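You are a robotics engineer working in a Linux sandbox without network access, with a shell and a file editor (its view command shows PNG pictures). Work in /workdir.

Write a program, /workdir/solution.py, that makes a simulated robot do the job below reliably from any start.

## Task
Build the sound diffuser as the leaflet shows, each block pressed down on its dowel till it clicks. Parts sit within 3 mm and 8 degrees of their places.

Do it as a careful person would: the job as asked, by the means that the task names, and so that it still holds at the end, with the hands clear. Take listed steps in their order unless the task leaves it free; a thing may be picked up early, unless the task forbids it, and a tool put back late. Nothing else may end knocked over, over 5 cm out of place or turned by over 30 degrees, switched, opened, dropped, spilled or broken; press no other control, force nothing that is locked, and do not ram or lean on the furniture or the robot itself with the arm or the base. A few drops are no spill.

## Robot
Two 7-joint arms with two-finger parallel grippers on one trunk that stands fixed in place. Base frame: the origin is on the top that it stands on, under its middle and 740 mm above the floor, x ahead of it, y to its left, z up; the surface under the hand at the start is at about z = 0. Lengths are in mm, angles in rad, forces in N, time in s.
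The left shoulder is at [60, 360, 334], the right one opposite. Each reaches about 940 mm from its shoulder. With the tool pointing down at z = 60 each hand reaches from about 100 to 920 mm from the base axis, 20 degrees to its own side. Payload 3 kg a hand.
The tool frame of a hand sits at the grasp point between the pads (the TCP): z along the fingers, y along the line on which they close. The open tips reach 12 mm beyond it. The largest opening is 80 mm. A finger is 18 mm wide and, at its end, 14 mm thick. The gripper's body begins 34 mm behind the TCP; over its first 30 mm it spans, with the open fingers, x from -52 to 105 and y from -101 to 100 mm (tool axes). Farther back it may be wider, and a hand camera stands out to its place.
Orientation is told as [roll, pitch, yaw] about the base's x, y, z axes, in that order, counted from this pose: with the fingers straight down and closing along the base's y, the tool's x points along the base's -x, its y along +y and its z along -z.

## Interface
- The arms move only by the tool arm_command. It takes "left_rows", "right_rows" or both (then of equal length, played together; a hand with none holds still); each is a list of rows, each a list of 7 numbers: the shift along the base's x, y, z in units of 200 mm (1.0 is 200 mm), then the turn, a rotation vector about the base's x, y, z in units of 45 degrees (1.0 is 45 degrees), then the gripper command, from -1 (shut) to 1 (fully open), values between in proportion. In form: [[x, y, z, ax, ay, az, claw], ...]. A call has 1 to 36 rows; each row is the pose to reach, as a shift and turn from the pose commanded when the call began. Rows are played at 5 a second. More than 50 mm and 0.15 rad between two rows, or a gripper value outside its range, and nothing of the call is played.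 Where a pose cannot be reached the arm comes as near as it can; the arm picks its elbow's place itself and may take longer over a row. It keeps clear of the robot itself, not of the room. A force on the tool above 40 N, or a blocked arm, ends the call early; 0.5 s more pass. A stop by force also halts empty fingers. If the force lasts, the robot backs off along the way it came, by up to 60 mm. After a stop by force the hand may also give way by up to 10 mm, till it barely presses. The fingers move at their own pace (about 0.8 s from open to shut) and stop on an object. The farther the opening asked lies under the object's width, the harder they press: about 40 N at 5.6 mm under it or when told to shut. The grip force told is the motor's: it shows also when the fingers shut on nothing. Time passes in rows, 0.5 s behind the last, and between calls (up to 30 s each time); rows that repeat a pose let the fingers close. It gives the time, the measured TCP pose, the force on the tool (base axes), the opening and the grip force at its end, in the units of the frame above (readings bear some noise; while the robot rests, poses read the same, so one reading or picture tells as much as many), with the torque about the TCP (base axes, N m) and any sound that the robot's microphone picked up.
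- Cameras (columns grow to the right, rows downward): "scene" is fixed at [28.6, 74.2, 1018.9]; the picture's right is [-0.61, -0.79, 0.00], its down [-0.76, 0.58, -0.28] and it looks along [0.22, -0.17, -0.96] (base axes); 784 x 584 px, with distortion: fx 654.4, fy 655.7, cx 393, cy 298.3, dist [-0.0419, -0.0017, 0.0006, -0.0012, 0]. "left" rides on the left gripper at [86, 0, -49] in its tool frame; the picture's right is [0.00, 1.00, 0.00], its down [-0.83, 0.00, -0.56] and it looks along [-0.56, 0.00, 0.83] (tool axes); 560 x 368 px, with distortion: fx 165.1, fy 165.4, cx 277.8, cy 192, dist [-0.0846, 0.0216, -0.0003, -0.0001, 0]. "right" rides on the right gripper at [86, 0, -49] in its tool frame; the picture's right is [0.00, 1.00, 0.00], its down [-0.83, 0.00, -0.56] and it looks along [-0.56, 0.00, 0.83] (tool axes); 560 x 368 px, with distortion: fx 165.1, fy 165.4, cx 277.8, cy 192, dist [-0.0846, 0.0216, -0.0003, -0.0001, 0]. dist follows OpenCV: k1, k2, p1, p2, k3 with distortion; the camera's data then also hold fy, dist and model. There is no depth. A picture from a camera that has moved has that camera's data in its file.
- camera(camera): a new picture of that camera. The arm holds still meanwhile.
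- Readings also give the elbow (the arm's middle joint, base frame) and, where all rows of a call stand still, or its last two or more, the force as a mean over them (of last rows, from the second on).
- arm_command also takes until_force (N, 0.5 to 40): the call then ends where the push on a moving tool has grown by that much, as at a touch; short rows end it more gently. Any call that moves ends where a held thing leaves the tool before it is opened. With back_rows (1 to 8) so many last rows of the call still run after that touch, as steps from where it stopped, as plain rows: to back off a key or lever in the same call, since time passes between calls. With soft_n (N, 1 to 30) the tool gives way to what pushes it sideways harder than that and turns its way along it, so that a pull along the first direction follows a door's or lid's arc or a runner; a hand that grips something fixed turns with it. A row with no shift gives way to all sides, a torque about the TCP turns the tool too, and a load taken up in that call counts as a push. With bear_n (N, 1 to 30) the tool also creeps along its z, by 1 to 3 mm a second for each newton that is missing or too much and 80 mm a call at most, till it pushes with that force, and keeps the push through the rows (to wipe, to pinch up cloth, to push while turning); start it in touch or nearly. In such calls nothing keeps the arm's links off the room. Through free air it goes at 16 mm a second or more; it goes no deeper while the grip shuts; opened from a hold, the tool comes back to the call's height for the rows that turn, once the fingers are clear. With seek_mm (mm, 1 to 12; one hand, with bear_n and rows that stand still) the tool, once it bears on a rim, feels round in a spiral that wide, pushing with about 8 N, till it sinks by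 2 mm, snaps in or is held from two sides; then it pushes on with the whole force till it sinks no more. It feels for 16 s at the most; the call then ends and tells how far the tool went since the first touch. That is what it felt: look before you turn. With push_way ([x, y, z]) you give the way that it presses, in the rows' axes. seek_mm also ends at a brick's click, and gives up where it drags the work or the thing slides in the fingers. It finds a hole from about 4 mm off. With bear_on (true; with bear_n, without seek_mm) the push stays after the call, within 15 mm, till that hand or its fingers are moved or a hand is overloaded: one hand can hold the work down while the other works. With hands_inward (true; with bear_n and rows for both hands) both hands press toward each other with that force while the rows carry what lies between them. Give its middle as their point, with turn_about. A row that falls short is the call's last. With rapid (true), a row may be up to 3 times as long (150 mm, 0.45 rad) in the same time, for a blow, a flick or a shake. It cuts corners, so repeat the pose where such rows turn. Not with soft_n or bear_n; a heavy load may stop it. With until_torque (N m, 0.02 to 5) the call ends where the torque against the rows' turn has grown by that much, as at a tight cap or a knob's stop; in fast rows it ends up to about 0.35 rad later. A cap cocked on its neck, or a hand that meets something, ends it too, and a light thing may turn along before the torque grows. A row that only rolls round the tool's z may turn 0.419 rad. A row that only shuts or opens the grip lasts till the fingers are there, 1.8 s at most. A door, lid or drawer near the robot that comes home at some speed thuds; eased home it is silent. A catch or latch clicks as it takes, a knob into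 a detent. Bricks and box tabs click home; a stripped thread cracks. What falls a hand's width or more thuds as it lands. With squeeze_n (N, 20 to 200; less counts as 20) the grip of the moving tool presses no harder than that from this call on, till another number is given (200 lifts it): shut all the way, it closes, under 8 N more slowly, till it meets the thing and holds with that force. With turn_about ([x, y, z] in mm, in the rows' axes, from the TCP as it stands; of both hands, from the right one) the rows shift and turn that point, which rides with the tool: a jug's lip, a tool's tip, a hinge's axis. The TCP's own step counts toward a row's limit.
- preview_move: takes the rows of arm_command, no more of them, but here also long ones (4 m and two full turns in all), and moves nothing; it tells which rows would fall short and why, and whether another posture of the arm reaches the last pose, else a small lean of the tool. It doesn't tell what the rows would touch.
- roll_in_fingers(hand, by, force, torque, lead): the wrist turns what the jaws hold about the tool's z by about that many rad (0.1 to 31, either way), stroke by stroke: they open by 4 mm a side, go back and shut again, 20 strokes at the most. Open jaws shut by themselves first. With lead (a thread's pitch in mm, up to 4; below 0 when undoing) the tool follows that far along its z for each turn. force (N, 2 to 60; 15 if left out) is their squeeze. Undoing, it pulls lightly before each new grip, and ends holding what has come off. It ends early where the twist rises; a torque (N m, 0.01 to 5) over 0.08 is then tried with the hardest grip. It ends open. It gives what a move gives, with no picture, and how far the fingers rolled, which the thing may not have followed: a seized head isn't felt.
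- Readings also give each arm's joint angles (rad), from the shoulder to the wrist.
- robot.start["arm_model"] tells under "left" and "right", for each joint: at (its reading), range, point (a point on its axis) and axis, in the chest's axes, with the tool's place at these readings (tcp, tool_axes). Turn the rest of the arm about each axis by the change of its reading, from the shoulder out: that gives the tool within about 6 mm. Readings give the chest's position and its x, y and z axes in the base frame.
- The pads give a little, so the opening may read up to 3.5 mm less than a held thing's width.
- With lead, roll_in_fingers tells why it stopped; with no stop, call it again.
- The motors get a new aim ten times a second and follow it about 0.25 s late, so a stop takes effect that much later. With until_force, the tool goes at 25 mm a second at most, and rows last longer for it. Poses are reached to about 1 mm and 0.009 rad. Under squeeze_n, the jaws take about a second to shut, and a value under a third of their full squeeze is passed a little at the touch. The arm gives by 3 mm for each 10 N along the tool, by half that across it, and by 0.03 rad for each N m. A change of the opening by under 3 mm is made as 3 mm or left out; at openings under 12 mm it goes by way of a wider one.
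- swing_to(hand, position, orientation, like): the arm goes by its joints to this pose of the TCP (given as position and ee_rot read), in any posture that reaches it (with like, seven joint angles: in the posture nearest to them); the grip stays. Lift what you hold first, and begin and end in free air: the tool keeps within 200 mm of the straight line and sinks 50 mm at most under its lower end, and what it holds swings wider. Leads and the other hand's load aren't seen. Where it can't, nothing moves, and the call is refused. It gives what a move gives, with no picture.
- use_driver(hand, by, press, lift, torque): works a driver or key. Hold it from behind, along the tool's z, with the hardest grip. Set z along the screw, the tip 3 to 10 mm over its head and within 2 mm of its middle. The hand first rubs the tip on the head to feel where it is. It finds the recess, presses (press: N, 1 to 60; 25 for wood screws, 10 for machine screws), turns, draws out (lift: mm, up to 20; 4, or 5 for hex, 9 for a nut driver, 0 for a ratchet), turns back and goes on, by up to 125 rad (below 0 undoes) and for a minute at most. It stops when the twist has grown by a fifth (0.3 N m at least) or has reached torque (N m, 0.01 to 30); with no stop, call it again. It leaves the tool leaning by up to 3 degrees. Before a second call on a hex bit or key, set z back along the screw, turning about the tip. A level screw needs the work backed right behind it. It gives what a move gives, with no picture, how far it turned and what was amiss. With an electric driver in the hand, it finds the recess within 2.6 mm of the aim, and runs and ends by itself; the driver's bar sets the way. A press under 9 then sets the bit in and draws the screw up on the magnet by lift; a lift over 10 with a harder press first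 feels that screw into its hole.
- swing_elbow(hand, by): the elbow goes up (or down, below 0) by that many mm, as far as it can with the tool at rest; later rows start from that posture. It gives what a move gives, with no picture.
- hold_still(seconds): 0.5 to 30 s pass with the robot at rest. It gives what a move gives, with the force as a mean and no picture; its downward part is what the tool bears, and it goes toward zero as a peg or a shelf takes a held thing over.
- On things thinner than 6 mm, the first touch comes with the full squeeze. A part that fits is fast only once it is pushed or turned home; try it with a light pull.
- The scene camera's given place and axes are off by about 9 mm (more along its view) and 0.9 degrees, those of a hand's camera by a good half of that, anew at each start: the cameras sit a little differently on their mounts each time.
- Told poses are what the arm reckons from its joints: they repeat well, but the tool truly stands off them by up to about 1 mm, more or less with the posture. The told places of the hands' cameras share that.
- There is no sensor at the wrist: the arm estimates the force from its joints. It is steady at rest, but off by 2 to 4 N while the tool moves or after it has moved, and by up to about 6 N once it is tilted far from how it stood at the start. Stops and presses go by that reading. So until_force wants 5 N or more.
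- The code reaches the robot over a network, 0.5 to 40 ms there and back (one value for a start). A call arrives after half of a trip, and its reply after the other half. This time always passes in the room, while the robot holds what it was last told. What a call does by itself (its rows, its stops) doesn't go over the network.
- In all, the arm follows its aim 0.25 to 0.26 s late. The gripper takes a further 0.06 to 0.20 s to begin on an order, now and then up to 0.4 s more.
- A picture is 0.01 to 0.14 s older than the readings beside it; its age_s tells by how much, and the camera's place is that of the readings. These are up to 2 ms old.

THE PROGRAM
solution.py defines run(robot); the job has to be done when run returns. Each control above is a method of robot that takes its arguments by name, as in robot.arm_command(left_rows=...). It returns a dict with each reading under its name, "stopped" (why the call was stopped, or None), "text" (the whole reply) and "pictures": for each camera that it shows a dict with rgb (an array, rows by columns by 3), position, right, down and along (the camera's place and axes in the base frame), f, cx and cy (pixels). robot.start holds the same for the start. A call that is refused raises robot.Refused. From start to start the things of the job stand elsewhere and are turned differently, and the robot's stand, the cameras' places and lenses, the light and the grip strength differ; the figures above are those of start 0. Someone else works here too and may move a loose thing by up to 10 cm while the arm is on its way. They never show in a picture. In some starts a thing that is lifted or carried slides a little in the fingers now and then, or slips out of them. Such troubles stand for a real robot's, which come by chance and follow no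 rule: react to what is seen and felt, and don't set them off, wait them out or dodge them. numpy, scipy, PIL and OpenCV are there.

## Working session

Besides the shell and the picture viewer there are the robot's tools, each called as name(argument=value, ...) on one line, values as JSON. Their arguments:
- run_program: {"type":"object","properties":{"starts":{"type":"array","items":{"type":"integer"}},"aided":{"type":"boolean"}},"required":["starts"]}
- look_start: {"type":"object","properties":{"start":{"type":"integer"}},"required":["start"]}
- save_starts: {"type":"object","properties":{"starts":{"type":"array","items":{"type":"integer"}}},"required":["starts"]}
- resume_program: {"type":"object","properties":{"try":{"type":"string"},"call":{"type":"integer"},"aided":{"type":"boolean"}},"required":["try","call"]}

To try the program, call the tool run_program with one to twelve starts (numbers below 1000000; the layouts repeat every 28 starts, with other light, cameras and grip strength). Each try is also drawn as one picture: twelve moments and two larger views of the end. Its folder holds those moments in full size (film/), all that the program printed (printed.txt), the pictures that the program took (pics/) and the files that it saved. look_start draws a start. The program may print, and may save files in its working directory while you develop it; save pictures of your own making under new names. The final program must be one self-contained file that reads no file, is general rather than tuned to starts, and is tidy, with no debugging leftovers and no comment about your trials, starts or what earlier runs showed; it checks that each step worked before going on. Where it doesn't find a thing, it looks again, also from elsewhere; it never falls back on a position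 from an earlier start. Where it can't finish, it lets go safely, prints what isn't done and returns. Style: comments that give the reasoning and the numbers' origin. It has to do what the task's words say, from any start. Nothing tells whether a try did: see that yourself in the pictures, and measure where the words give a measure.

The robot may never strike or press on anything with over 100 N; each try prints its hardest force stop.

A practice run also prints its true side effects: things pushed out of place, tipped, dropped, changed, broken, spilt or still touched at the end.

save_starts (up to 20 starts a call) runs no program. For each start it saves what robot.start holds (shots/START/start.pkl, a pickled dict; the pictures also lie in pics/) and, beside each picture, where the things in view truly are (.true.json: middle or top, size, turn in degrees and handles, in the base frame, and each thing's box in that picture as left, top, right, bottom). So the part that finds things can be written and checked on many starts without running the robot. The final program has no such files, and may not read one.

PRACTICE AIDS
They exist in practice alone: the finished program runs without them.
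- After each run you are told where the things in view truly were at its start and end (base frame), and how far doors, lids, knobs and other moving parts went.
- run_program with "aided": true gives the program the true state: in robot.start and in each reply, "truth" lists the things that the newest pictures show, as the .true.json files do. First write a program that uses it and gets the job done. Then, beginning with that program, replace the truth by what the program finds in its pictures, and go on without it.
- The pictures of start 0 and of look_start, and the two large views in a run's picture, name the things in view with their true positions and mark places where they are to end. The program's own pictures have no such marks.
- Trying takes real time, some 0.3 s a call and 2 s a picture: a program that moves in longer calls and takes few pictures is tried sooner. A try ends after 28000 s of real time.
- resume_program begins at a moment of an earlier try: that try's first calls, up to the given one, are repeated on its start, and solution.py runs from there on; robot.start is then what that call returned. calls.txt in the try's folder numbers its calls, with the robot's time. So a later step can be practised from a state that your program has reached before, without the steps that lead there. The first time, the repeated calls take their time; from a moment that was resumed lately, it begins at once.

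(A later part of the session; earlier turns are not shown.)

```bash
cd /workdir; wc -l src/*; cat src/a_geometry.py
```

```text
  179 src/a_geometry.py
  442 src/b_vision.py
  125 src/c_arm.py
  241 src/d_plan.py
   60 src/debug.py
  407 src/e_job.py
    6 src/mk.sh
    6 src/sub.py
 1466 total
"""Build the sound diffuser: press every block down on its dowel, as the leaflet shows.

The hand cameras survey the bench, calibrate themselves on the backboard, read the leaflet's plan and
list the blocks. Then the blocks go on in the leaflet's steps, one move at a time. Each move is planned
anew from the list: straight onto a dowel where a hand can do that, otherwise to a free spot first (to
stand a block up, to take it better, or to get it out of the way). Whatever doesn't go as planned ends
in a new survey and a new plan.

Lengths are in mm and angles in rad, in the base frame. A pose is [x, y, z, yaw, roll, tilt].
"""
import itertools
from dataclasses import dataclass, field

import cv2
import numpy as np
from scipy.spatial.transform import Rotation

# The kit's dimensions. The leaflet's steps go from the lowest kind of block to the tallest, which is
# also the only order that leaves room for the fingers: the blocks stand just 1 mm apart.
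HEIGHT = {'pale': 25.0, 'honey': 50.0, 'red': 75.0, 'dark': 100.0}
SIDE = 38.0
PITCH = 39.0
BOARD_SIZE = (195.0, 220.0)
BOARD_TOP = 20.0
DOWEL_TOP = 33.0
DOWEL_RADIUS = 3.0
# The board's frame has its origin in the middle and x pointing away from the label, which pushes the
# grid 7 mm off centre. Cells are counted as the leaflet draws them: row by row, from the far left.
CELLS = np.array([[7 + (1.5 - row) * PITCH, (2 - column) * PITCH, 0] for row in range(4) for column in range(5)])

DOWN = np.diag([-1.0, 1.0, -1.0])       # the tool's axes when all its angles are zero
UP = np.array([0, 0, 1.0, 0, 0, 0])     # one millimetre upward, as a change of pose
PADS = 2.9                              # the pads' middle lies this far beyond the TCP
CAMERA = np.array([86.0, 0, -49.0])     # the hand camera's place in the tool frame
CEILING = BOARD_TOP + HEIGHT['dark'] + 15   # hand and load travel above the tallest block on the board
BENCH = (-40, 560, -560, 590)           # x and y range that is searched: all that the arms can work on


class Trouble(Exception):
    """A step didn't work; the program lets go safely, looks again and plans anew."""


# ---------------------------------------------------------------------------------------- geometry

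def wrap(angle, period=2 * np.pi):
    return (angle + period / 2) % period - period / 2


def unit(vector):
    return vector / (np.linalg.norm(vector, axis=-1, keepdims=True) + 1e-12)


def ramp(value, none, full):
    return np.clip((value - none) / (full - none), 0, 1)


def turn(yaw, roll=0.0, tilt=0.0):
    """In this order the tilt is about the line on which the fingers close, and leaves that line alone."""
    return Rotation.from_euler('ZXY', np.stack(np.broadcast_arrays(yaw, roll, tilt), -1)).as_matrix()


def tool_axes(pose):
    return turn(*pose[..., 3:].T) @ DOWN


def grid(x0, x1, y0, y1, z, step):
    x, y = np.meshgrid(np.arange(x0, x1, step), np.arange(y0, y1, step), indexing='ij')
    return np.stack([x, y, np.full(x.shape, z)], -1).astype(float)


def spaced(waypoints, step, angle):
    """The poses along straight legs through the waypoints, without the first one."""
    poses = []
    for a, b in zip(waypoints, waypoints[1:]):
        count = max(1, np.linalg.norm(b[:3] - a[:3]) / step, np.linalg.norm(b[3:] - a[3:]) / angle)
        poses.extend(np.linspace(a, b, int(np.ceil(count)) + 1)[1:])
    return np.array(poses)


class Box:
    """A cuboid, or a whole array of them; the columns of axes are its directions."""

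    def __init__(self, centre, size, axes=np.eye(3)):
        self.centre, self.half, self.axes = np.array(centre, float), np.array(size, float) / 2, np.array(axes, float)

    def carried(self, origin, axes):
        """This box, given in a frame that has that origin and those axes."""
        return Box(origin + axes @ self.centre, 2 * self.half, axes @ self.axes)

    @property
    def bottom(self):
        return self.centre[..., 2] - (np.abs(self.axes[..., 2, :]) * self.half).sum(-1)

    @property
    def top(self):
        return 2 * self.centre[..., 2] - self.bottom

    def distance(self, points):
        local = ((points - self.centre)[..., None, :] @ self.axes)[..., 0, :]
        return np.linalg.norm(np.maximum(np.abs(local) - self.half, 0), axis=-1)

    def gaps(self, boxes):
        """How far each of an array of boxes is from this one, by the separating axis test."""
        offset, axes = (boxes.centre - self.centre) @ self.axes, self.axes.T @ boxes.axes
        half = np.broadcast_to(boxes.half, offset.shape)
        gap = (np.abs(offset) - self.half - (np.abs(axes) * half[..., None, :]).sum(-1)).max(-1)
        close = gap < 20    # beyond that the box's own three axes tell enough
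        own = axes[close].transpose(0, 2, 1)
        ways = unit(np.concatenate([own, np.cross(np.eye(3)[:, None], own[:, None]).reshape(-1, 9, 3)], 1))
        apart = np.abs(ways @ offset[close][..., None]) - np.abs(ways @ axes[close]) @ half[close][..., None]
        apart = np.where(np.abs(ways).max(-1) > 0.5, apart[..., 0] - np.abs(ways) @ self.half, -np.inf)
        gap[close] = np.maximum(gap[close], apart.max(-1))
        return gap

    def gap(self, box):
        return self.gaps(Box([box.centre], 2 * box.half, [box.axes]))[0]

    def hides(self, eye, points, grow=-0.3):
        """Which points lie behind the box; it is shrunk a little so that its own near edges show."""
        start, ray = (eye - self.centre) @ self.axes, (points - eye) @ self.axes + 1e-9
        a, b = (-self.half - grow - start) / ray, (self.half + grow - start) / ray
        enter, leave = np.minimum(a, b).max(-1), np.maximum(a, b).min(-1)
        return (enter < leave) & (enter < 1) & (leave > 0)

    def edges(self, step=4.0):
        """Points along the edges, and the edges' directions there."""
        points, ways = [], []
        for k in np.flatnonzero(self.half):
            along = np.linspace(-1, 1, max(2, int(2 * self.half[k] / step)) + 2)[1:-1]
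            for a, b in itertools.product(*[(1, -1) if self.half[(k + n) % 3] else (0,) for n in (1, 2)]):
                local = np.roll(np.stack(np.broadcast_arrays(along, a, b), 1), k, 1)
                points.append(self.centre + (local * self.half) @ self.axes.T)
                ways.append(np.tile(self.axes[:, k], (len(along), 1)))
        return np.vstack(points), np.vstack(ways)


class Block(Box):
    """Its z axis runs from the end with the hole to the top."""

    def __init__(self, kind, centre, axes):
        super().__init__(centre, [SIDE, SIDE, HEIGHT[kind]], axes)
        self.kind = kind
        self.score = 0.0    # how well the pictures bear it out, 0 to 1
        self.sure = 0.0     # the evidence that the hole is at the end where the axes put it

    def carried(self, origin, axes):
        return Block(self.kind, origin + axes @ self.centre, axes @ self.axes)

    def held_at(self, pose):
        """The block in the frame of a tool at that pose."""
        axes = tool_axes(pose).T
        return self.carried(-axes @ pose[:3], axes)

    def lid(self):
        """The face that is uppermost."""
        k = np.abs(self.axes[2]).argmax()
        centre = self.centre + self.axes[:, k] * np.sign(self.axes[2, k]) * self.half[k]
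        return Box(centre, 2 * self.half * (np.arange(3) != k), self.axes)


def gripper(opening):
    """The fingers' tips and roots, and the gripper's body, in the tool frame (the hand's outline)."""
    fingers = [box for side in (1, -1) for box in (Box([0, side * (opening / 2 + 7), 0], [18, 14, 24]),
                                                   Box([0, side * (opening / 2 + 15), -23], [22, 26, 22]))]
    return fingers + [Box([0, 0, -69], [45, 200, 69])]


# What else rides on the tool: the wide back of the body, the camera's bracket, stick and housing, the wrist.
FITTINGS = [Box([0, 0, -90], [64, 190, 24]), Box([-26, 0, -60], [54, 36, 30]), Box([50, 0, -75], [50, 30, 28]),
            Box([88, 0, -66], [36, 34, 34]), Box([0, 0, -180], [100, 100, 160])]


def placed(parts, poses):
    """The parts of a hand at each of the poses, as one array of boxes (poses by parts)."""
    axes = tool_axes(poses)
    centres = poses[:, None, :3] + np.array([p.centre for p in parts]) @ axes.transpose(0, 2, 1)
    return Box(centres, [2 * p.half for p in parts], axes[:, None] @ np.array([p.axes for p in parts]))
```

```bash
cd /workdir; cat src/b_vision.py
```

```text
# ---------------------------------------------------------------------------------------- pictures

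def lookup(image, uv):
    """The image's values at any array of pixel places (OpenCV wants them in rows of limited length)."""
    flat = uv.reshape(-1, 2).astype(np.float32)
    rows = np.resize(flat, (len(flat) // 512 + 1, 512, 2))
    values = cv2.remap(image, rows, None, cv2.INTER_LINEAR, borderMode=cv2.BORDER_REPLICATE)
    return values.reshape((-1,) + image.shape[2:])[:len(flat)].reshape(uv.shape[:-1] + image.shape[2:])


@dataclass
class Calibration:
    """What a hand camera learns from the backboard: how it sits on its mount, and its colour cast."""
    mount: np.ndarray = field(default_factory=lambda: np.zeros(6))
    board_colour: np.ndarray = None


class View:
    """One picture of a hand camera."""

    def __init__(self, picture, calibration, hand):
        self.rgb = cv2.GaussianBlur(picture['rgb'].astype(np.float32), (0, 0), 0.6)
        self.told_eye = np.array(picture['position'], float)
        self.told_axes = np.array([picture['right'], picture['down'], picture['along']], float).T
        self.focus = np.array([picture['f'], picture.get('fy', picture['f'])])
        self.middle = np.array([picture['cx'], picture['cy']])
        self.dist = np.array(picture.get('dist', [0] * 5), float)
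        self.calibration, self.hand = calibration, hand
        # Edge strength with the edge's direction doubled, so that its sign doesn't matter. It counts
        # relative to the brightness and levels off at 8 % a pixel: edges in shadow weigh as much.
        gx, gy = (cv2.Sobel(self.rgb, -1, *order, scale=1 / 8) / (self.rgb.mean(2, keepdims=True) + 25)
                  for order in ((1, 0), (0, 1)))
        xx, yy, xy = (gx * gx).sum(2), (gy * gy).sum(2), (gx * gy).sum(2)
        self.edge_map = cv2.GaussianBlur(np.dstack([xx - yy, 2 * xy]) / (xx + yy + 0.08 ** 2)[..., None], (0, 0), 1.0)

    @property
    def eye(self):
        return self.told_eye + self.told_axes @ self.calibration.mount[:3]

    @property
    def axes(self):
        return self.told_axes @ cv2.Rodrigues(self.calibration.mount[3:])[0]

    def project(self, points):
        local = (points - self.eye) @ self.axes
        x, y = (np.clip(local[..., k] / np.maximum(local[..., 2], 1e-3), -9, 9) for k in (0, 1))
        k1, k2, p1, p2, k3 = self.dist
        r2 = x * x + y * y
        gain = 1 + r2 * (k1 + r2 * (k2 + r2 * k3))
        bent = [x * gain + 2 * p1 * x * y + p2 * (r2 + 2 * x * x), y * gain + p1 * (r2 + 2 * y * y) + 2 * p2 * x * y]
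        return np.stack(bent, -1) * self.focus + self.middle

    def rays(self, uv):
        xy = cv2.undistortPointsIter(((uv - self.middle) / self.focus)[:, None], np.eye(3), self.dist, None, None,
                                     (cv2.TERM_CRITERIA_COUNT, 30, 0))[:, 0]
        return unit(np.c_[xy, np.ones(len(xy))] @ self.axes.T)

    def sees(self, points, boxes=(), grow=-0.3):
        uv = self.project(points)
        seen = np.asarray(((uv > 3) & (uv < np.array(self.rgb.shape[1::-1]) - 4)).all(-1))
        inside, eye = points[seen], self.eye
        hidden = [box.hides(eye, inside, 2.0) for box in self.hand] + [box.hides(eye, inside, grow) for box in boxes]
        seen[seen.copy()] = ~np.any(hidden, 0)
        return seen

    def colour(self, points):
        return lookup(self.rgb, self.project(points))

    def steepness(self, points):
        """A weight for what the view tells about level faces: high where it looks straight down on them."""
        return np.clip(unit(self.eye - points)[..., 2], 0, 1) ** 4

    def support(self, points, ways):
        """From -1 to 1: whether the picture has an edge at each point that runs the given way."""
        uv = self.project(points)
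        u, v = np.moveaxis(unit(self.project(points + ways) - uv), -1, 0)
        edge = lookup(self.edge_map, uv)
        return edge[..., 0] * (v * v - u * u) - edge[..., 1] * 2 * u * v

    def trace(self, points, ways, reach):
        """The nearest clear edge within reach (pixels) across each expected one: normal, place, strength."""
        uv = self.project(points)
        along = unit(self.project(points + ways) - uv)
        across = along[:, ::-1] * [1, -1]
        steps = np.arange(-reach - 1, reach + 1.01, 0.5)
        line = uv[:, None] + across[:, None] * steps[:, None]
        profile = sum(lookup(self.rgb, line + k * along[:, None]) for k in (-1, 0, 1)) / 3
        slope = np.linalg.norm(profile[:, 2:] - profile[:, :-2], axis=-1)
        before, here, after = slope[:, :-2], slope[:, 1:-1], slope[:, 2:]
        contrast = here / (profile[:, 2:-2].mean(-1) + 25)
        strength = contrast ** 2 / (contrast ** 2 + 0.08 ** 2) * ((here >= before) & (here > after))
        best = np.arange(len(uv)), (strength * np.exp(-(steps[2:-2] / reach) ** 2)).argmax(1)
        # A parabola through the three slopes gives the peak to a fraction of a pixel.
        peak = 0.5 * (after[best] - before[best]) / (2 * here[best] - before[best] - after[best] + 1e-6)
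        return across, (uv * across).sum(1) + steps[2:-2][best[1]] + 0.5 * np.clip(peak, -0.5, 0.5), strength[best]


def fit(views, model, start, spread, reaches=(3, 2, 1.5)):
    """Fit a model's edges to the pictures; model(numbers) gives points, directions and what may hide them.

    The numbers are held to their start within the spread, so one that the pictures don't show stays put.
    Returns the numbers and the share of the visible edges that the pictures bear out.
    """
    start, spread = np.array(start, float), np.array(spread, float)
    x = np.zeros(len(start))
    for reach in reaches:
        points, ways, boxes = model(start + x * spread)
        shown = [view.sees(points, boxes) for view in views]
        traces = [view.trace(points[k], ways[k], reach) for view, k in zip(views, shown)]
        strength = np.concatenate([t[2] for t in traces])

        def misses(at):
            moved = model(start + at * spread)[0]
            return np.concatenate([(v.project(moved[k]) * t[0]).sum(1) - t[1] for v, k, t in zip(views, shown, traces)])

        miss = misses(x)
        slopes = np.stack([(misses(x + nudge) - miss) / 1e-3 for nudge in 1e-3 * np.eye(len(x))], 1)
        step = np.zeros(len(x))
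        for scale in reach * np.array([0.8, 0.5, 0.35, 0.25, 0.25]):    # stray edges count less and less
            weighted = slopes.T * strength / (1 + ((miss + slopes @ step) / scale) ** 2) ** 2
            step = np.linalg.solve(weighted @ slopes + np.eye(len(x)), -weighted @ miss - x)
        x += step
    agreement = strength * np.exp(-0.5 * (misses(x) / 0.6) ** 2)
    return start + x * spread, agreement.sum() / max(len(agreement), 20)


# ---------------------------------------------------------------------------------------- blocks

def likeness(view, points, kind):
    """From 0 to 1: whether the view shows that kind of wood at the points.

    Ratios between the channels, taken relative to the grey backboard, hardly change with light or shade.
    """
    tone = (view.colour(points) + 3) / view.calibration.board_colour
    red, yellow = np.log(tone[..., 0] / tone[..., 1]), np.log(tone[..., 1] / tone[..., 2])
    if kind == 'pale':
        return ramp(red, 0.12, 0.18) * ramp(red, 0.44, 0.36) * ramp(yellow, 0.19, 0.26)
    if kind == 'honey':
        return ramp(red, 0.32, 0.4) * ramp(red, 0.9, 0.75) * ramp(yellow, 0.24, 0.34)
    if kind == 'red':
        return ramp(red, 0.32, 0.45) * ramp(yellow - 0.15 * red, 0.22, 0.12)
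    light = tone[..., 1] - 0.25 * view.steepness(points)    # seen from straight above, the varnish mirrors the lamps
    return ramp(red, -0.05, 0.08) * ramp(red, 0.55, 0.35) * ramp(yellow, 0.4, 0.2) * ramp(light, 0.8, 0.6)


def refine(block, views, others, spread, frame=np.eye(3), reaches=(3, 2, 1.5)):
    """The block fitted to the pictures; spread is how far it may shift along and turn about the frame's axes."""
    points, ways = Box([0, 0, 0], 2 * block.half, block.axes).edges()

    def moved(numbers):
        return block.centre + frame @ numbers[:3], cv2.Rodrigues(frame @ numbers[3:])[0]

    def model(numbers):
        centre, spin = moved(numbers)
        return centre + points @ spin.T, ways @ spin.T, [Box(centre, 2 * block.half, spin @ block.axes), *others]

    numbers, agreement = fit(views, model, np.zeros(6), spread, reaches)
    centre, spin = moved(numbers)
    found = Block(block.kind, centre, spin @ block.axes)
    lid = found.lid()
    skin = np.array(list(itertools.product(*[np.linspace(4 - h, h - 4, 5) if h else [0] for h in lid.half])))
    skin = lid.centre + skin @ lid.axes.T
    shades = np.concatenate([likeness(view, skin[view.sees(skin, others)], block.kind) for view in views])
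    found.score, found.sure = agreement * shades.sum() / max(len(shades), 1), block.sure
    return found


def scan(block, views, others, shifts, spins):
    """The block moved by that one of the shifts and spins (rotation vectors) that suits the pictures best."""
    points, ways = block.edges(7)
    spins = Rotation.from_rotvec(spins).as_matrix()
    turned = spins.transpose(0, 2, 1)[:, None]
    total, count = np.zeros((len(spins), len(shifts))), 0
    for view in views:
        shown = view.sees(points, [block, *others])
        moved = block.centre + shifts[:, None] + (points[shown] - block.centre) @ turned
        total, count = total + view.support(moved, ways[shown] @ turned).sum(-1), count + shown.sum()
    spin, shift = np.unravel_index(total.argmax(), total.shape)
    found = Block(block.kind, block.centre + shifts[shift], spins[spin] @ block.axes)
    found.score, found.sure = total.max() / max(count, 10), block.sure
    return found


RESTING = (5, 5, 2, 1e-3, 1e-3, 0.15)   # spread of a block that rests flat: it may shift and spin, not lean


def follow(block, view, others):
    """A resting block in a new picture: where it was, unless it fits clearly better a little way off."""
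    shifts, spins = grid(-14, 15, -14, 15, 0, 2.0).reshape(-1, 3), np.outer(np.arange(-4, 5) * 0.08, [0, 0, 1])
    spread = (3, 3, 0.5, 1e-3, 1e-3, 0.1)
    stayed, moved = (refine(b, [view], others, spread) for b in (block, scan(block, [view], others, shifts, spins)))
    return moved if moved.score > stayed.score + 0.05 else stayed


def candidates(views, kind, known):
    """Blocks of one kind, upright or lying, best first: patches of its colour at the height of its top."""
    found = []
    for tilt, tall in ((0, HEIGHT[kind]), (np.pi / 2, SIDE)):
        plane = grid(*BENCH, tall + 2, 4.0)     # trays are 4 mm thick, so halfway between tray and bench
        weights = np.array([view.sees(plane) * view.steepness(plane) for view in views])
        votes = np.array([likeness(view, plane, kind) for view in views])
        # Only where the colour shows at all is it worth asking what the known blocks hide.
        likely = cv2.dilate(np.uint8((weights * votes).sum(0) > 0.2 * weights.sum(0) + 0.01), np.ones((7, 7))) > 0
        for view, weight in zip(views, weights):
            weight[likely] *= view.sees(plane[likely], known)
        vote = cv2.GaussianBlur(np.float32((weights * votes).sum(0) / (weights.sum(0) + 0.05)), (0, 0), 2.0)
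        peaks = np.argwhere((vote == cv2.dilate(vote, np.ones((7, 7)))) & (vote > 0.4))
        shifts, yaws = grid(-12, 13, -12, 13, 0, 3.0).reshape(-1, 1, 3), np.arange(0, np.pi / 2 + tilt, 0.13)
        points, ways = Block(kind, [0, 0, -tall / 2], turn(0, 0, tilt)).lid().edges(7)
        turned = turn(yaws).transpose(0, 2, 1)[:, None]
        for i, j in sorted(peaks, key=lambda peak: -vote[tuple(peak)])[:30]:
            best = [views[k] for k in np.argsort(-weights[:, i, j])[:4] if weights[k, i, j] > 0.05]
            if not best or any(box.distance(plane[i, j] - [0, 0, 10]) == 0 for box in known):
                continue
            support = sum(view.support(plane[i, j] + shifts + points @ turned, ways @ turned) for view in best).mean(-1)
            yaw, shift = np.unravel_index(support.argmax(), support.shape)
            if support.max() > 0.12 * len(best):
                centre = plane[i, j] + shifts[shift, 0] - [0, 0, tall / 2]
                found.append(refine(Block(kind, centre, turn(yaws[yaw], 0, tilt)), best, known, RESTING))
    return sorted(found, key=lambda block: -block.score)


RING = np.array([[np.cos(angle), np.sin(angle), 0] for angle in np.arange(8) * np.pi / 4])


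def find_hole(block, views, others):
    """Weigh the block's two ends, a dark middle against a plain face, and turn its axes to suit."""
    for view, end in itertools.product(views, (1, -1)):
        middle = block.centre + end * block.half[2] * block.axes[:, 2]
        points = middle + np.vstack([1.5 * RING, 10 * RING]) @ block.axes.T    # within and around the 8 mm hole
        facing = end * block.axes[:, 2] @ unit(view.eye - middle)
        if facing > 0.25 and view.sees(points, others).all():
            light = view.colour(points).sum(1) + 15
            contrast = 1 - light[:8].mean() / np.median(light[8:])
            pixels = facing * (view.focus[0] * 4 / np.linalg.norm(view.eye - middle)) ** 2
            block.sure -= end * min(1, pixels / 5) * np.clip((contrast - 0.1) / 0.06, -1, 2)
    if block.sure < 0:
        block.axes, block.sure = block.axes * [1, -1, -1], -block.sure


def flat_spots(views, blocks, fixed, corners):
    """Places to put a block down: no edge shows around them, and they lie amid things that stand on the bench."""
    plane = grid(*BENCH, 2, 4.0)
    weights = [view.sees(plane, blocks + fixed, 4.0) * view.steepness(plane) for view in views]
    edges = sum(weight * np.linalg.norm(lookup(view.edge_map, view.project(plane)), axis=-1)
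                for view, weight in zip(views, weights))
    # Under a block it is flat, as the block stands there; and the edge of its shadow doesn't count.
    under = np.any([np.zeros(edges.shape)] + [block.distance(plane) < 13 for block in blocks if block.bottom < 7], 0)
    flat = under | (sum(weights) > 0.1) & (edges < 0.18 * sum(weights))
    flat &= ((plane[..., :2] > corners.min(0) - 35) & (plane[..., :2] < corners.max(0) + 35)).all(-1)
    room = 4 * cv2.distanceTransform(np.uint8(flat), cv2.DIST_L2, 5)
    return plane[::3, ::3][room[::3, ::3] > 31]     # half a block's diagonal is 27 mm


# ---------------------------------------------------------------------------------------- backboard

class Board:
    def __init__(self, place):
        self.place = np.array(place, float)     # x, y, yaw
        self.design = []                        # the kind of block for each cell, None where it stays empty
        self.seated = set()

    def carried(self, box, place=None):
        x, y, yaw = self.place if place is None else place
        return box.carried([x, y, 0], turn(yaw))

    def block(self, cell, place=None):
        kind = self.design[cell]
        return self.carried(Block(kind, CELLS[cell] + [0, 0, BOARD_TOP + HEIGHT[kind] / 2], np.eye(3)), place)

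    def blocks(self, place=None):
        return [self.block(cell, place) for cell in self.seated]

    def slab(self, top=BOARD_TOP):
        return self.carried(Box([0, 0, top / 2], [*BOARD_SIZE, top]))

    def open_cells(self, kind):
        return [cell for cell, wanted in enumerate(self.design) if wanted == kind and cell not in self.seated]

    def model(self, others):
        """The board's edges for fit: its outline, the label, the dowels' tops and the seated blocks."""
        dowels = CELLS[[cell for cell in range(len(CELLS)) if not self.design or self.design[cell]]]
        edges = [Box([0, 0, BOARD_TOP], [*BOARD_SIZE, 0]).edges(7),
                 Box([-85.5, 0, BOARD_TOP + 0.3], [15.5, 102, 0]).edges(5),
                 *[(dowel + [0, 0, DOWEL_TOP] + DOWEL_RADIUS * RING, np.roll(RING, -2, 0)) for dowel in dowels],
                 *[block.lid().edges(6) for block in self.blocks([0, 0, 0])]]
        points, ways = (np.vstack(part) for part in zip(*edges))

        def at(place):
            axes = turn(place[2])
            return points @ axes.T + [*place[:2], 0], ways @ axes.T, self.blocks(place) + others
        return at

    def follow(self, views, others, reach):
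        """Measure the board's place anew, within reach of the last one; it is loose and slides when pushed."""
        model = self.model(others)
        points, ways, boxes = model(self.place)
        middle = np.array([*self.place[:2], 0])
        shown = [view.sees(points, boxes) for view in views]
        shifts = grid(-reach, reach + 1, -reach, reach + 1, 0, 2.0).reshape(-1, 1, 3)
        best, start = -np.inf, self.place
        for spin in np.arange(-reach // 3, reach // 3 + 1) * 0.015:
            support = sum(view.support(middle + shifts + (points[k][::3] - middle) @ turn(spin).T,
                                       ways[k][::3] @ turn(spin).T).sum(-1) for view, k in zip(views, shown))
            if support.max() > best:
                best, start = support.max(), self.place + [*shifts[support.argmax(), 0, :2], spin]
        place, agreement = max((fit(views, model, guess, (2, 2, 0.02)) for guess in (self.place, start)),
                               key=lambda result: result[1])
        if agreement > 0.25:
            self.place = place
        return agreement > 0.25


def find_dowels(view):
    """The board's place from one view, by the grid of warm dots on its grey face; also how many dots agree."""
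    step, rim = 2.0, 52
    plane = grid(*BENCH, DOWEL_TOP - 2, step)
    colour = view.colour(plane) + 8
    warm = cv2.GaussianBlur(np.log(colour[..., 0] / colour[..., 2]), (0, 0), 1.0)
    around = cv2.dilate(warm, cv2.circle(np.zeros((15, 15), np.uint8), (7, 7), 7, 1))
    dots = np.float32(ramp(warm - around, 0, 0.12) * view.sees(plane))
    dots = np.pad(cv2.GaussianBlur(cv2.dilate(dots, np.ones((3, 3))), (0, 0), 1.0), rim)
    best = (0, None)
    for yaw in np.radians(np.arange(-90, 90, 2)):
        offsets = np.round((CELLS @ turn(yaw).T)[:, :2] / step).astype(int) + rim
        count = sum(dots[i:i + plane.shape[0], j:j + plane.shape[1]] for i, j in offsets)
        if count.max() > best[0]:
            best = count.max(), np.r_[plane[np.unravel_index(count.argmax(), count.shape)][:2], yaw]
    return best


def calibrate(views, place):
    """Fit the camera's mount and the board's place together, from views that see the board from all sides."""
    calibration = views[0].calibration
    calibration.mount = np.zeros(6)
    # First guess: a camera that sits off its told place sees the board off by as much, whichever way it faces.
    sightings = [(view, found) for view in views for count, found in [find_dowels(view)]
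                 if count > 10 and np.linalg.norm(found[:2] - place[:2]) < 30]
    if len(sightings) < 3:
        return None
    slopes = np.vstack([np.c_[np.eye(2), -view.told_axes[:2]] for view, _ in sightings])
    seen = np.concatenate([found[:2] for _, found in sightings])
    x, y, *shift = np.linalg.solve(slopes.T @ slopes + np.diag([0, 0, 0.02, 0.02, 0.02]), slopes.T @ seen)
    outline = Board(place).model([])

    def model(numbers):
        calibration.mount = numbers[3:]
        return outline(numbers[:3])

    # The dowels look the same from both ends; the label and the rim beside it tell the ends apart.
    other_end = np.r_[[x, y] + 2 * CELLS.mean(0)[0] * turn(place[2])[:2, 0], wrap(place[2] + np.pi)]
    numbers, agreement = max((fit(views, model, [*guess, *shift, 0, 0, 0], [5, 5, 0.03, 7, 7, 7, 0.01, 0.01, 0.01],
                                  (4, 4, 3, 2, 2, 1.5)) for guess in ([x, y, place[2]], other_end)),
                             key=lambda result: result[1])
    calibration.mount = numbers[3:]
    bare = (CELLS[[0, 1, 2, 3, 5, 6, 7, 8, 10, 11, 12, 13]] + [-PITCH / 2, -PITCH / 2, BOARD_TOP]) @ turn(numbers[2]).T
    calibration.board_colour = np.median(views[0].colour(bare + [*numbers[:2], 0]), 0)
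    return numbers[:3] if agreement > 0.4 else None


# ---------------------------------------------------------------------------------------- leaflet

# The printed plan's colours relative to the paper: log(red / green), log(green / blue), log(green).
INKS = {'pale': (0.14, 0.33, -0.5), 'honey': (0.48, 0.61, -0.9), 'red': (0.75, 0.01, -1.5),
        'dark': (0.06, 0.01, -1.5), None: (-0.1, -0.04, -0.9)}


def triangulate(views):
    """Points in space from the features that two views share; most of them are the leaflet's print."""
    sift, marks, points = cv2.SIFT_create(contrastThreshold=0.02), [], [np.zeros((0, 3))]
    for view in views:
        keys, looks = sift.detectAndCompute(np.uint8(255 * np.sqrt(view.rgb.mean(2) / 255)), None)
        if len(keys) > 1:
            marks.append((view.eye, view.rays(np.array([key.pt for key in keys])), looks))
    for (eye, rays, looks), (eye2, rays2, looks2) in itertools.combinations(marks, 2):
        matches = [a for a, b in cv2.BFMatcher().knnMatch(looks, looks2, k=2) if a.distance < 0.8 * b.distance]
        a, b = rays[[m.queryIdx for m in matches]], rays2[[m.trainIdx for m in matches]]
        normal = np.cross(a, b)
        size = np.linalg.norm(normal, axis=1) + 1e-9
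        length = (np.cross(eye2 - eye, b) * normal).sum(1) / size ** 2
        meet = (np.abs(normal @ (eye2 - eye)) / size < 2) & (size > 0.15) & (length > 0)
        points.append(eye + a[meet] * length[meet, None])
    return np.vstack(points)


def find_sheet(views):
    """The steep plane with the most features on it: a point at its foot, and its axes (right, up, front)."""
    points = triangulate(views)
    points = points[(points[:, 2] > 20) & (points[:, 2] < 400) & (points[:, 0] > 200) & (points[:, 0] < 900)]
    if len(points) < 30:
        return None
    trios = points[np.random.default_rng(0).integers(len(points), size=(800, 3))]
    normals = unit(np.cross(trios[:, 1] - trios[:, 0], trios[:, 2] - trios[:, 0]))
    near = (np.abs(((points - trios[:, :1]) * normals[:, None]).sum(-1)) < 3) & (np.abs(normals[:, :1]) > 0.5)
    on = points[near[near.sum(1).argmax()]]
    if len(on) < 25:
        return None
    front = np.linalg.svd(on - on.mean(0), full_matrices=False)[2][2]
    front *= -np.sign(front[0])
    right = unit(np.cross([0, 0, 1], front))
    up = np.cross(front, right)
    return on.mean(0) - up * on.mean(0)[2] / up[2], np.array([right, up, front]).T


def read_leaflet(views):
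    """The plan in the leaflet's panel "from above" as a list of kinds, and the sheet as a box; or None."""
    sheet = find_sheet(views)
    if sheet is None:
        return None
    foot, axes = sheet
    flat = grid(-300, 0, -420, 420, 0, 1.0)     # an A3 sheet, wherever on it the features were
    points = foot + flat[..., 1:2] * axes[:, 0] - flat[..., :1] * axes[:, 1]
    # Each view counts by the square of the pixels that it has for a square millimetre of the sheet.
    weights = [view.sees(points) * ((view.eye - foot) @ axes[:, 2] / np.linalg.norm(points - view.eye, axis=-1) ** 3) ** 2
               for view in views]
    image = sum(w[..., None] * view.colour(points) for view, w in zip(views, weights)) / (sum(weights)[..., None] + 1e-20)
    image = np.float32(np.log(image + 3))
    mean = cv2.blur(image, (13, 13))
    rough = np.sqrt(np.maximum(cv2.blur(image * image, (13, 13)) - mean * mean, 0).sum(2))
    neighbours = [(a, b) for a, b in itertools.combinations(range(len(CELLS)), 2)
                  if np.linalg.norm(CELLS[a] - CELLS[b]) < PITCH + 1]
    best = (0,)
    for pitch in np.arange(18, 24, 0.5):    # the panel is where even squares differ from their neighbours
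        height, width = image.shape[0] - int(3 * pitch) - 1, image.shape[1] - int(4 * pitch) - 1
        cuts = [np.s_[round(row * pitch):, round(column * pitch):] for row in range(4) for column in range(5)]
        inks, roughs = ([layer[cut][:height:2, :width:2] for cut in cuts] for layer in (mean, rough))
        score = np.mean([np.minimum(np.linalg.norm(inks[a] - inks[b], axis=2), 0.5) / (roughs[a] + roughs[b] + 0.1)
                         for a, b in neighbours], 0)
        i, j = np.unravel_index(score.argmax(), score.shape)
        if score[i, j] > best[0]:
            best = score[i, j], 2 * i, 2 * j, pitch, np.array([ink[i, j] for ink in inks])
    _, i, j, pitch, colours = best
    colours -= np.percentile(mean[max(i - 40, 0):i + 100, max(j - 40, 0):j + 120], 90, axis=(0, 1))
    tones = np.c_[colours[:, 0] - colours[:, 1], colours[:, 1] - colours[:, 2], colours[:, 1]]
    misses = np.linalg.norm((tones[:, None] - np.array(list(INKS.values()))) * [1, 1, 0.15], axis=-1)
    if misses.min(1).max() > 0.2:
        return None
    # The panel's middle is printed 125 mm right of the sheet's middle.
    centre = foot + (j + 2 * pitch - 420 - 125) * axes[:, 0] + 150 * axes[:, 1] - 10 * axes[:, 2]
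    return [list(INKS)[k] for k in misses.argmin(1)], Box(centre, [440, 310, 30], axes)
```

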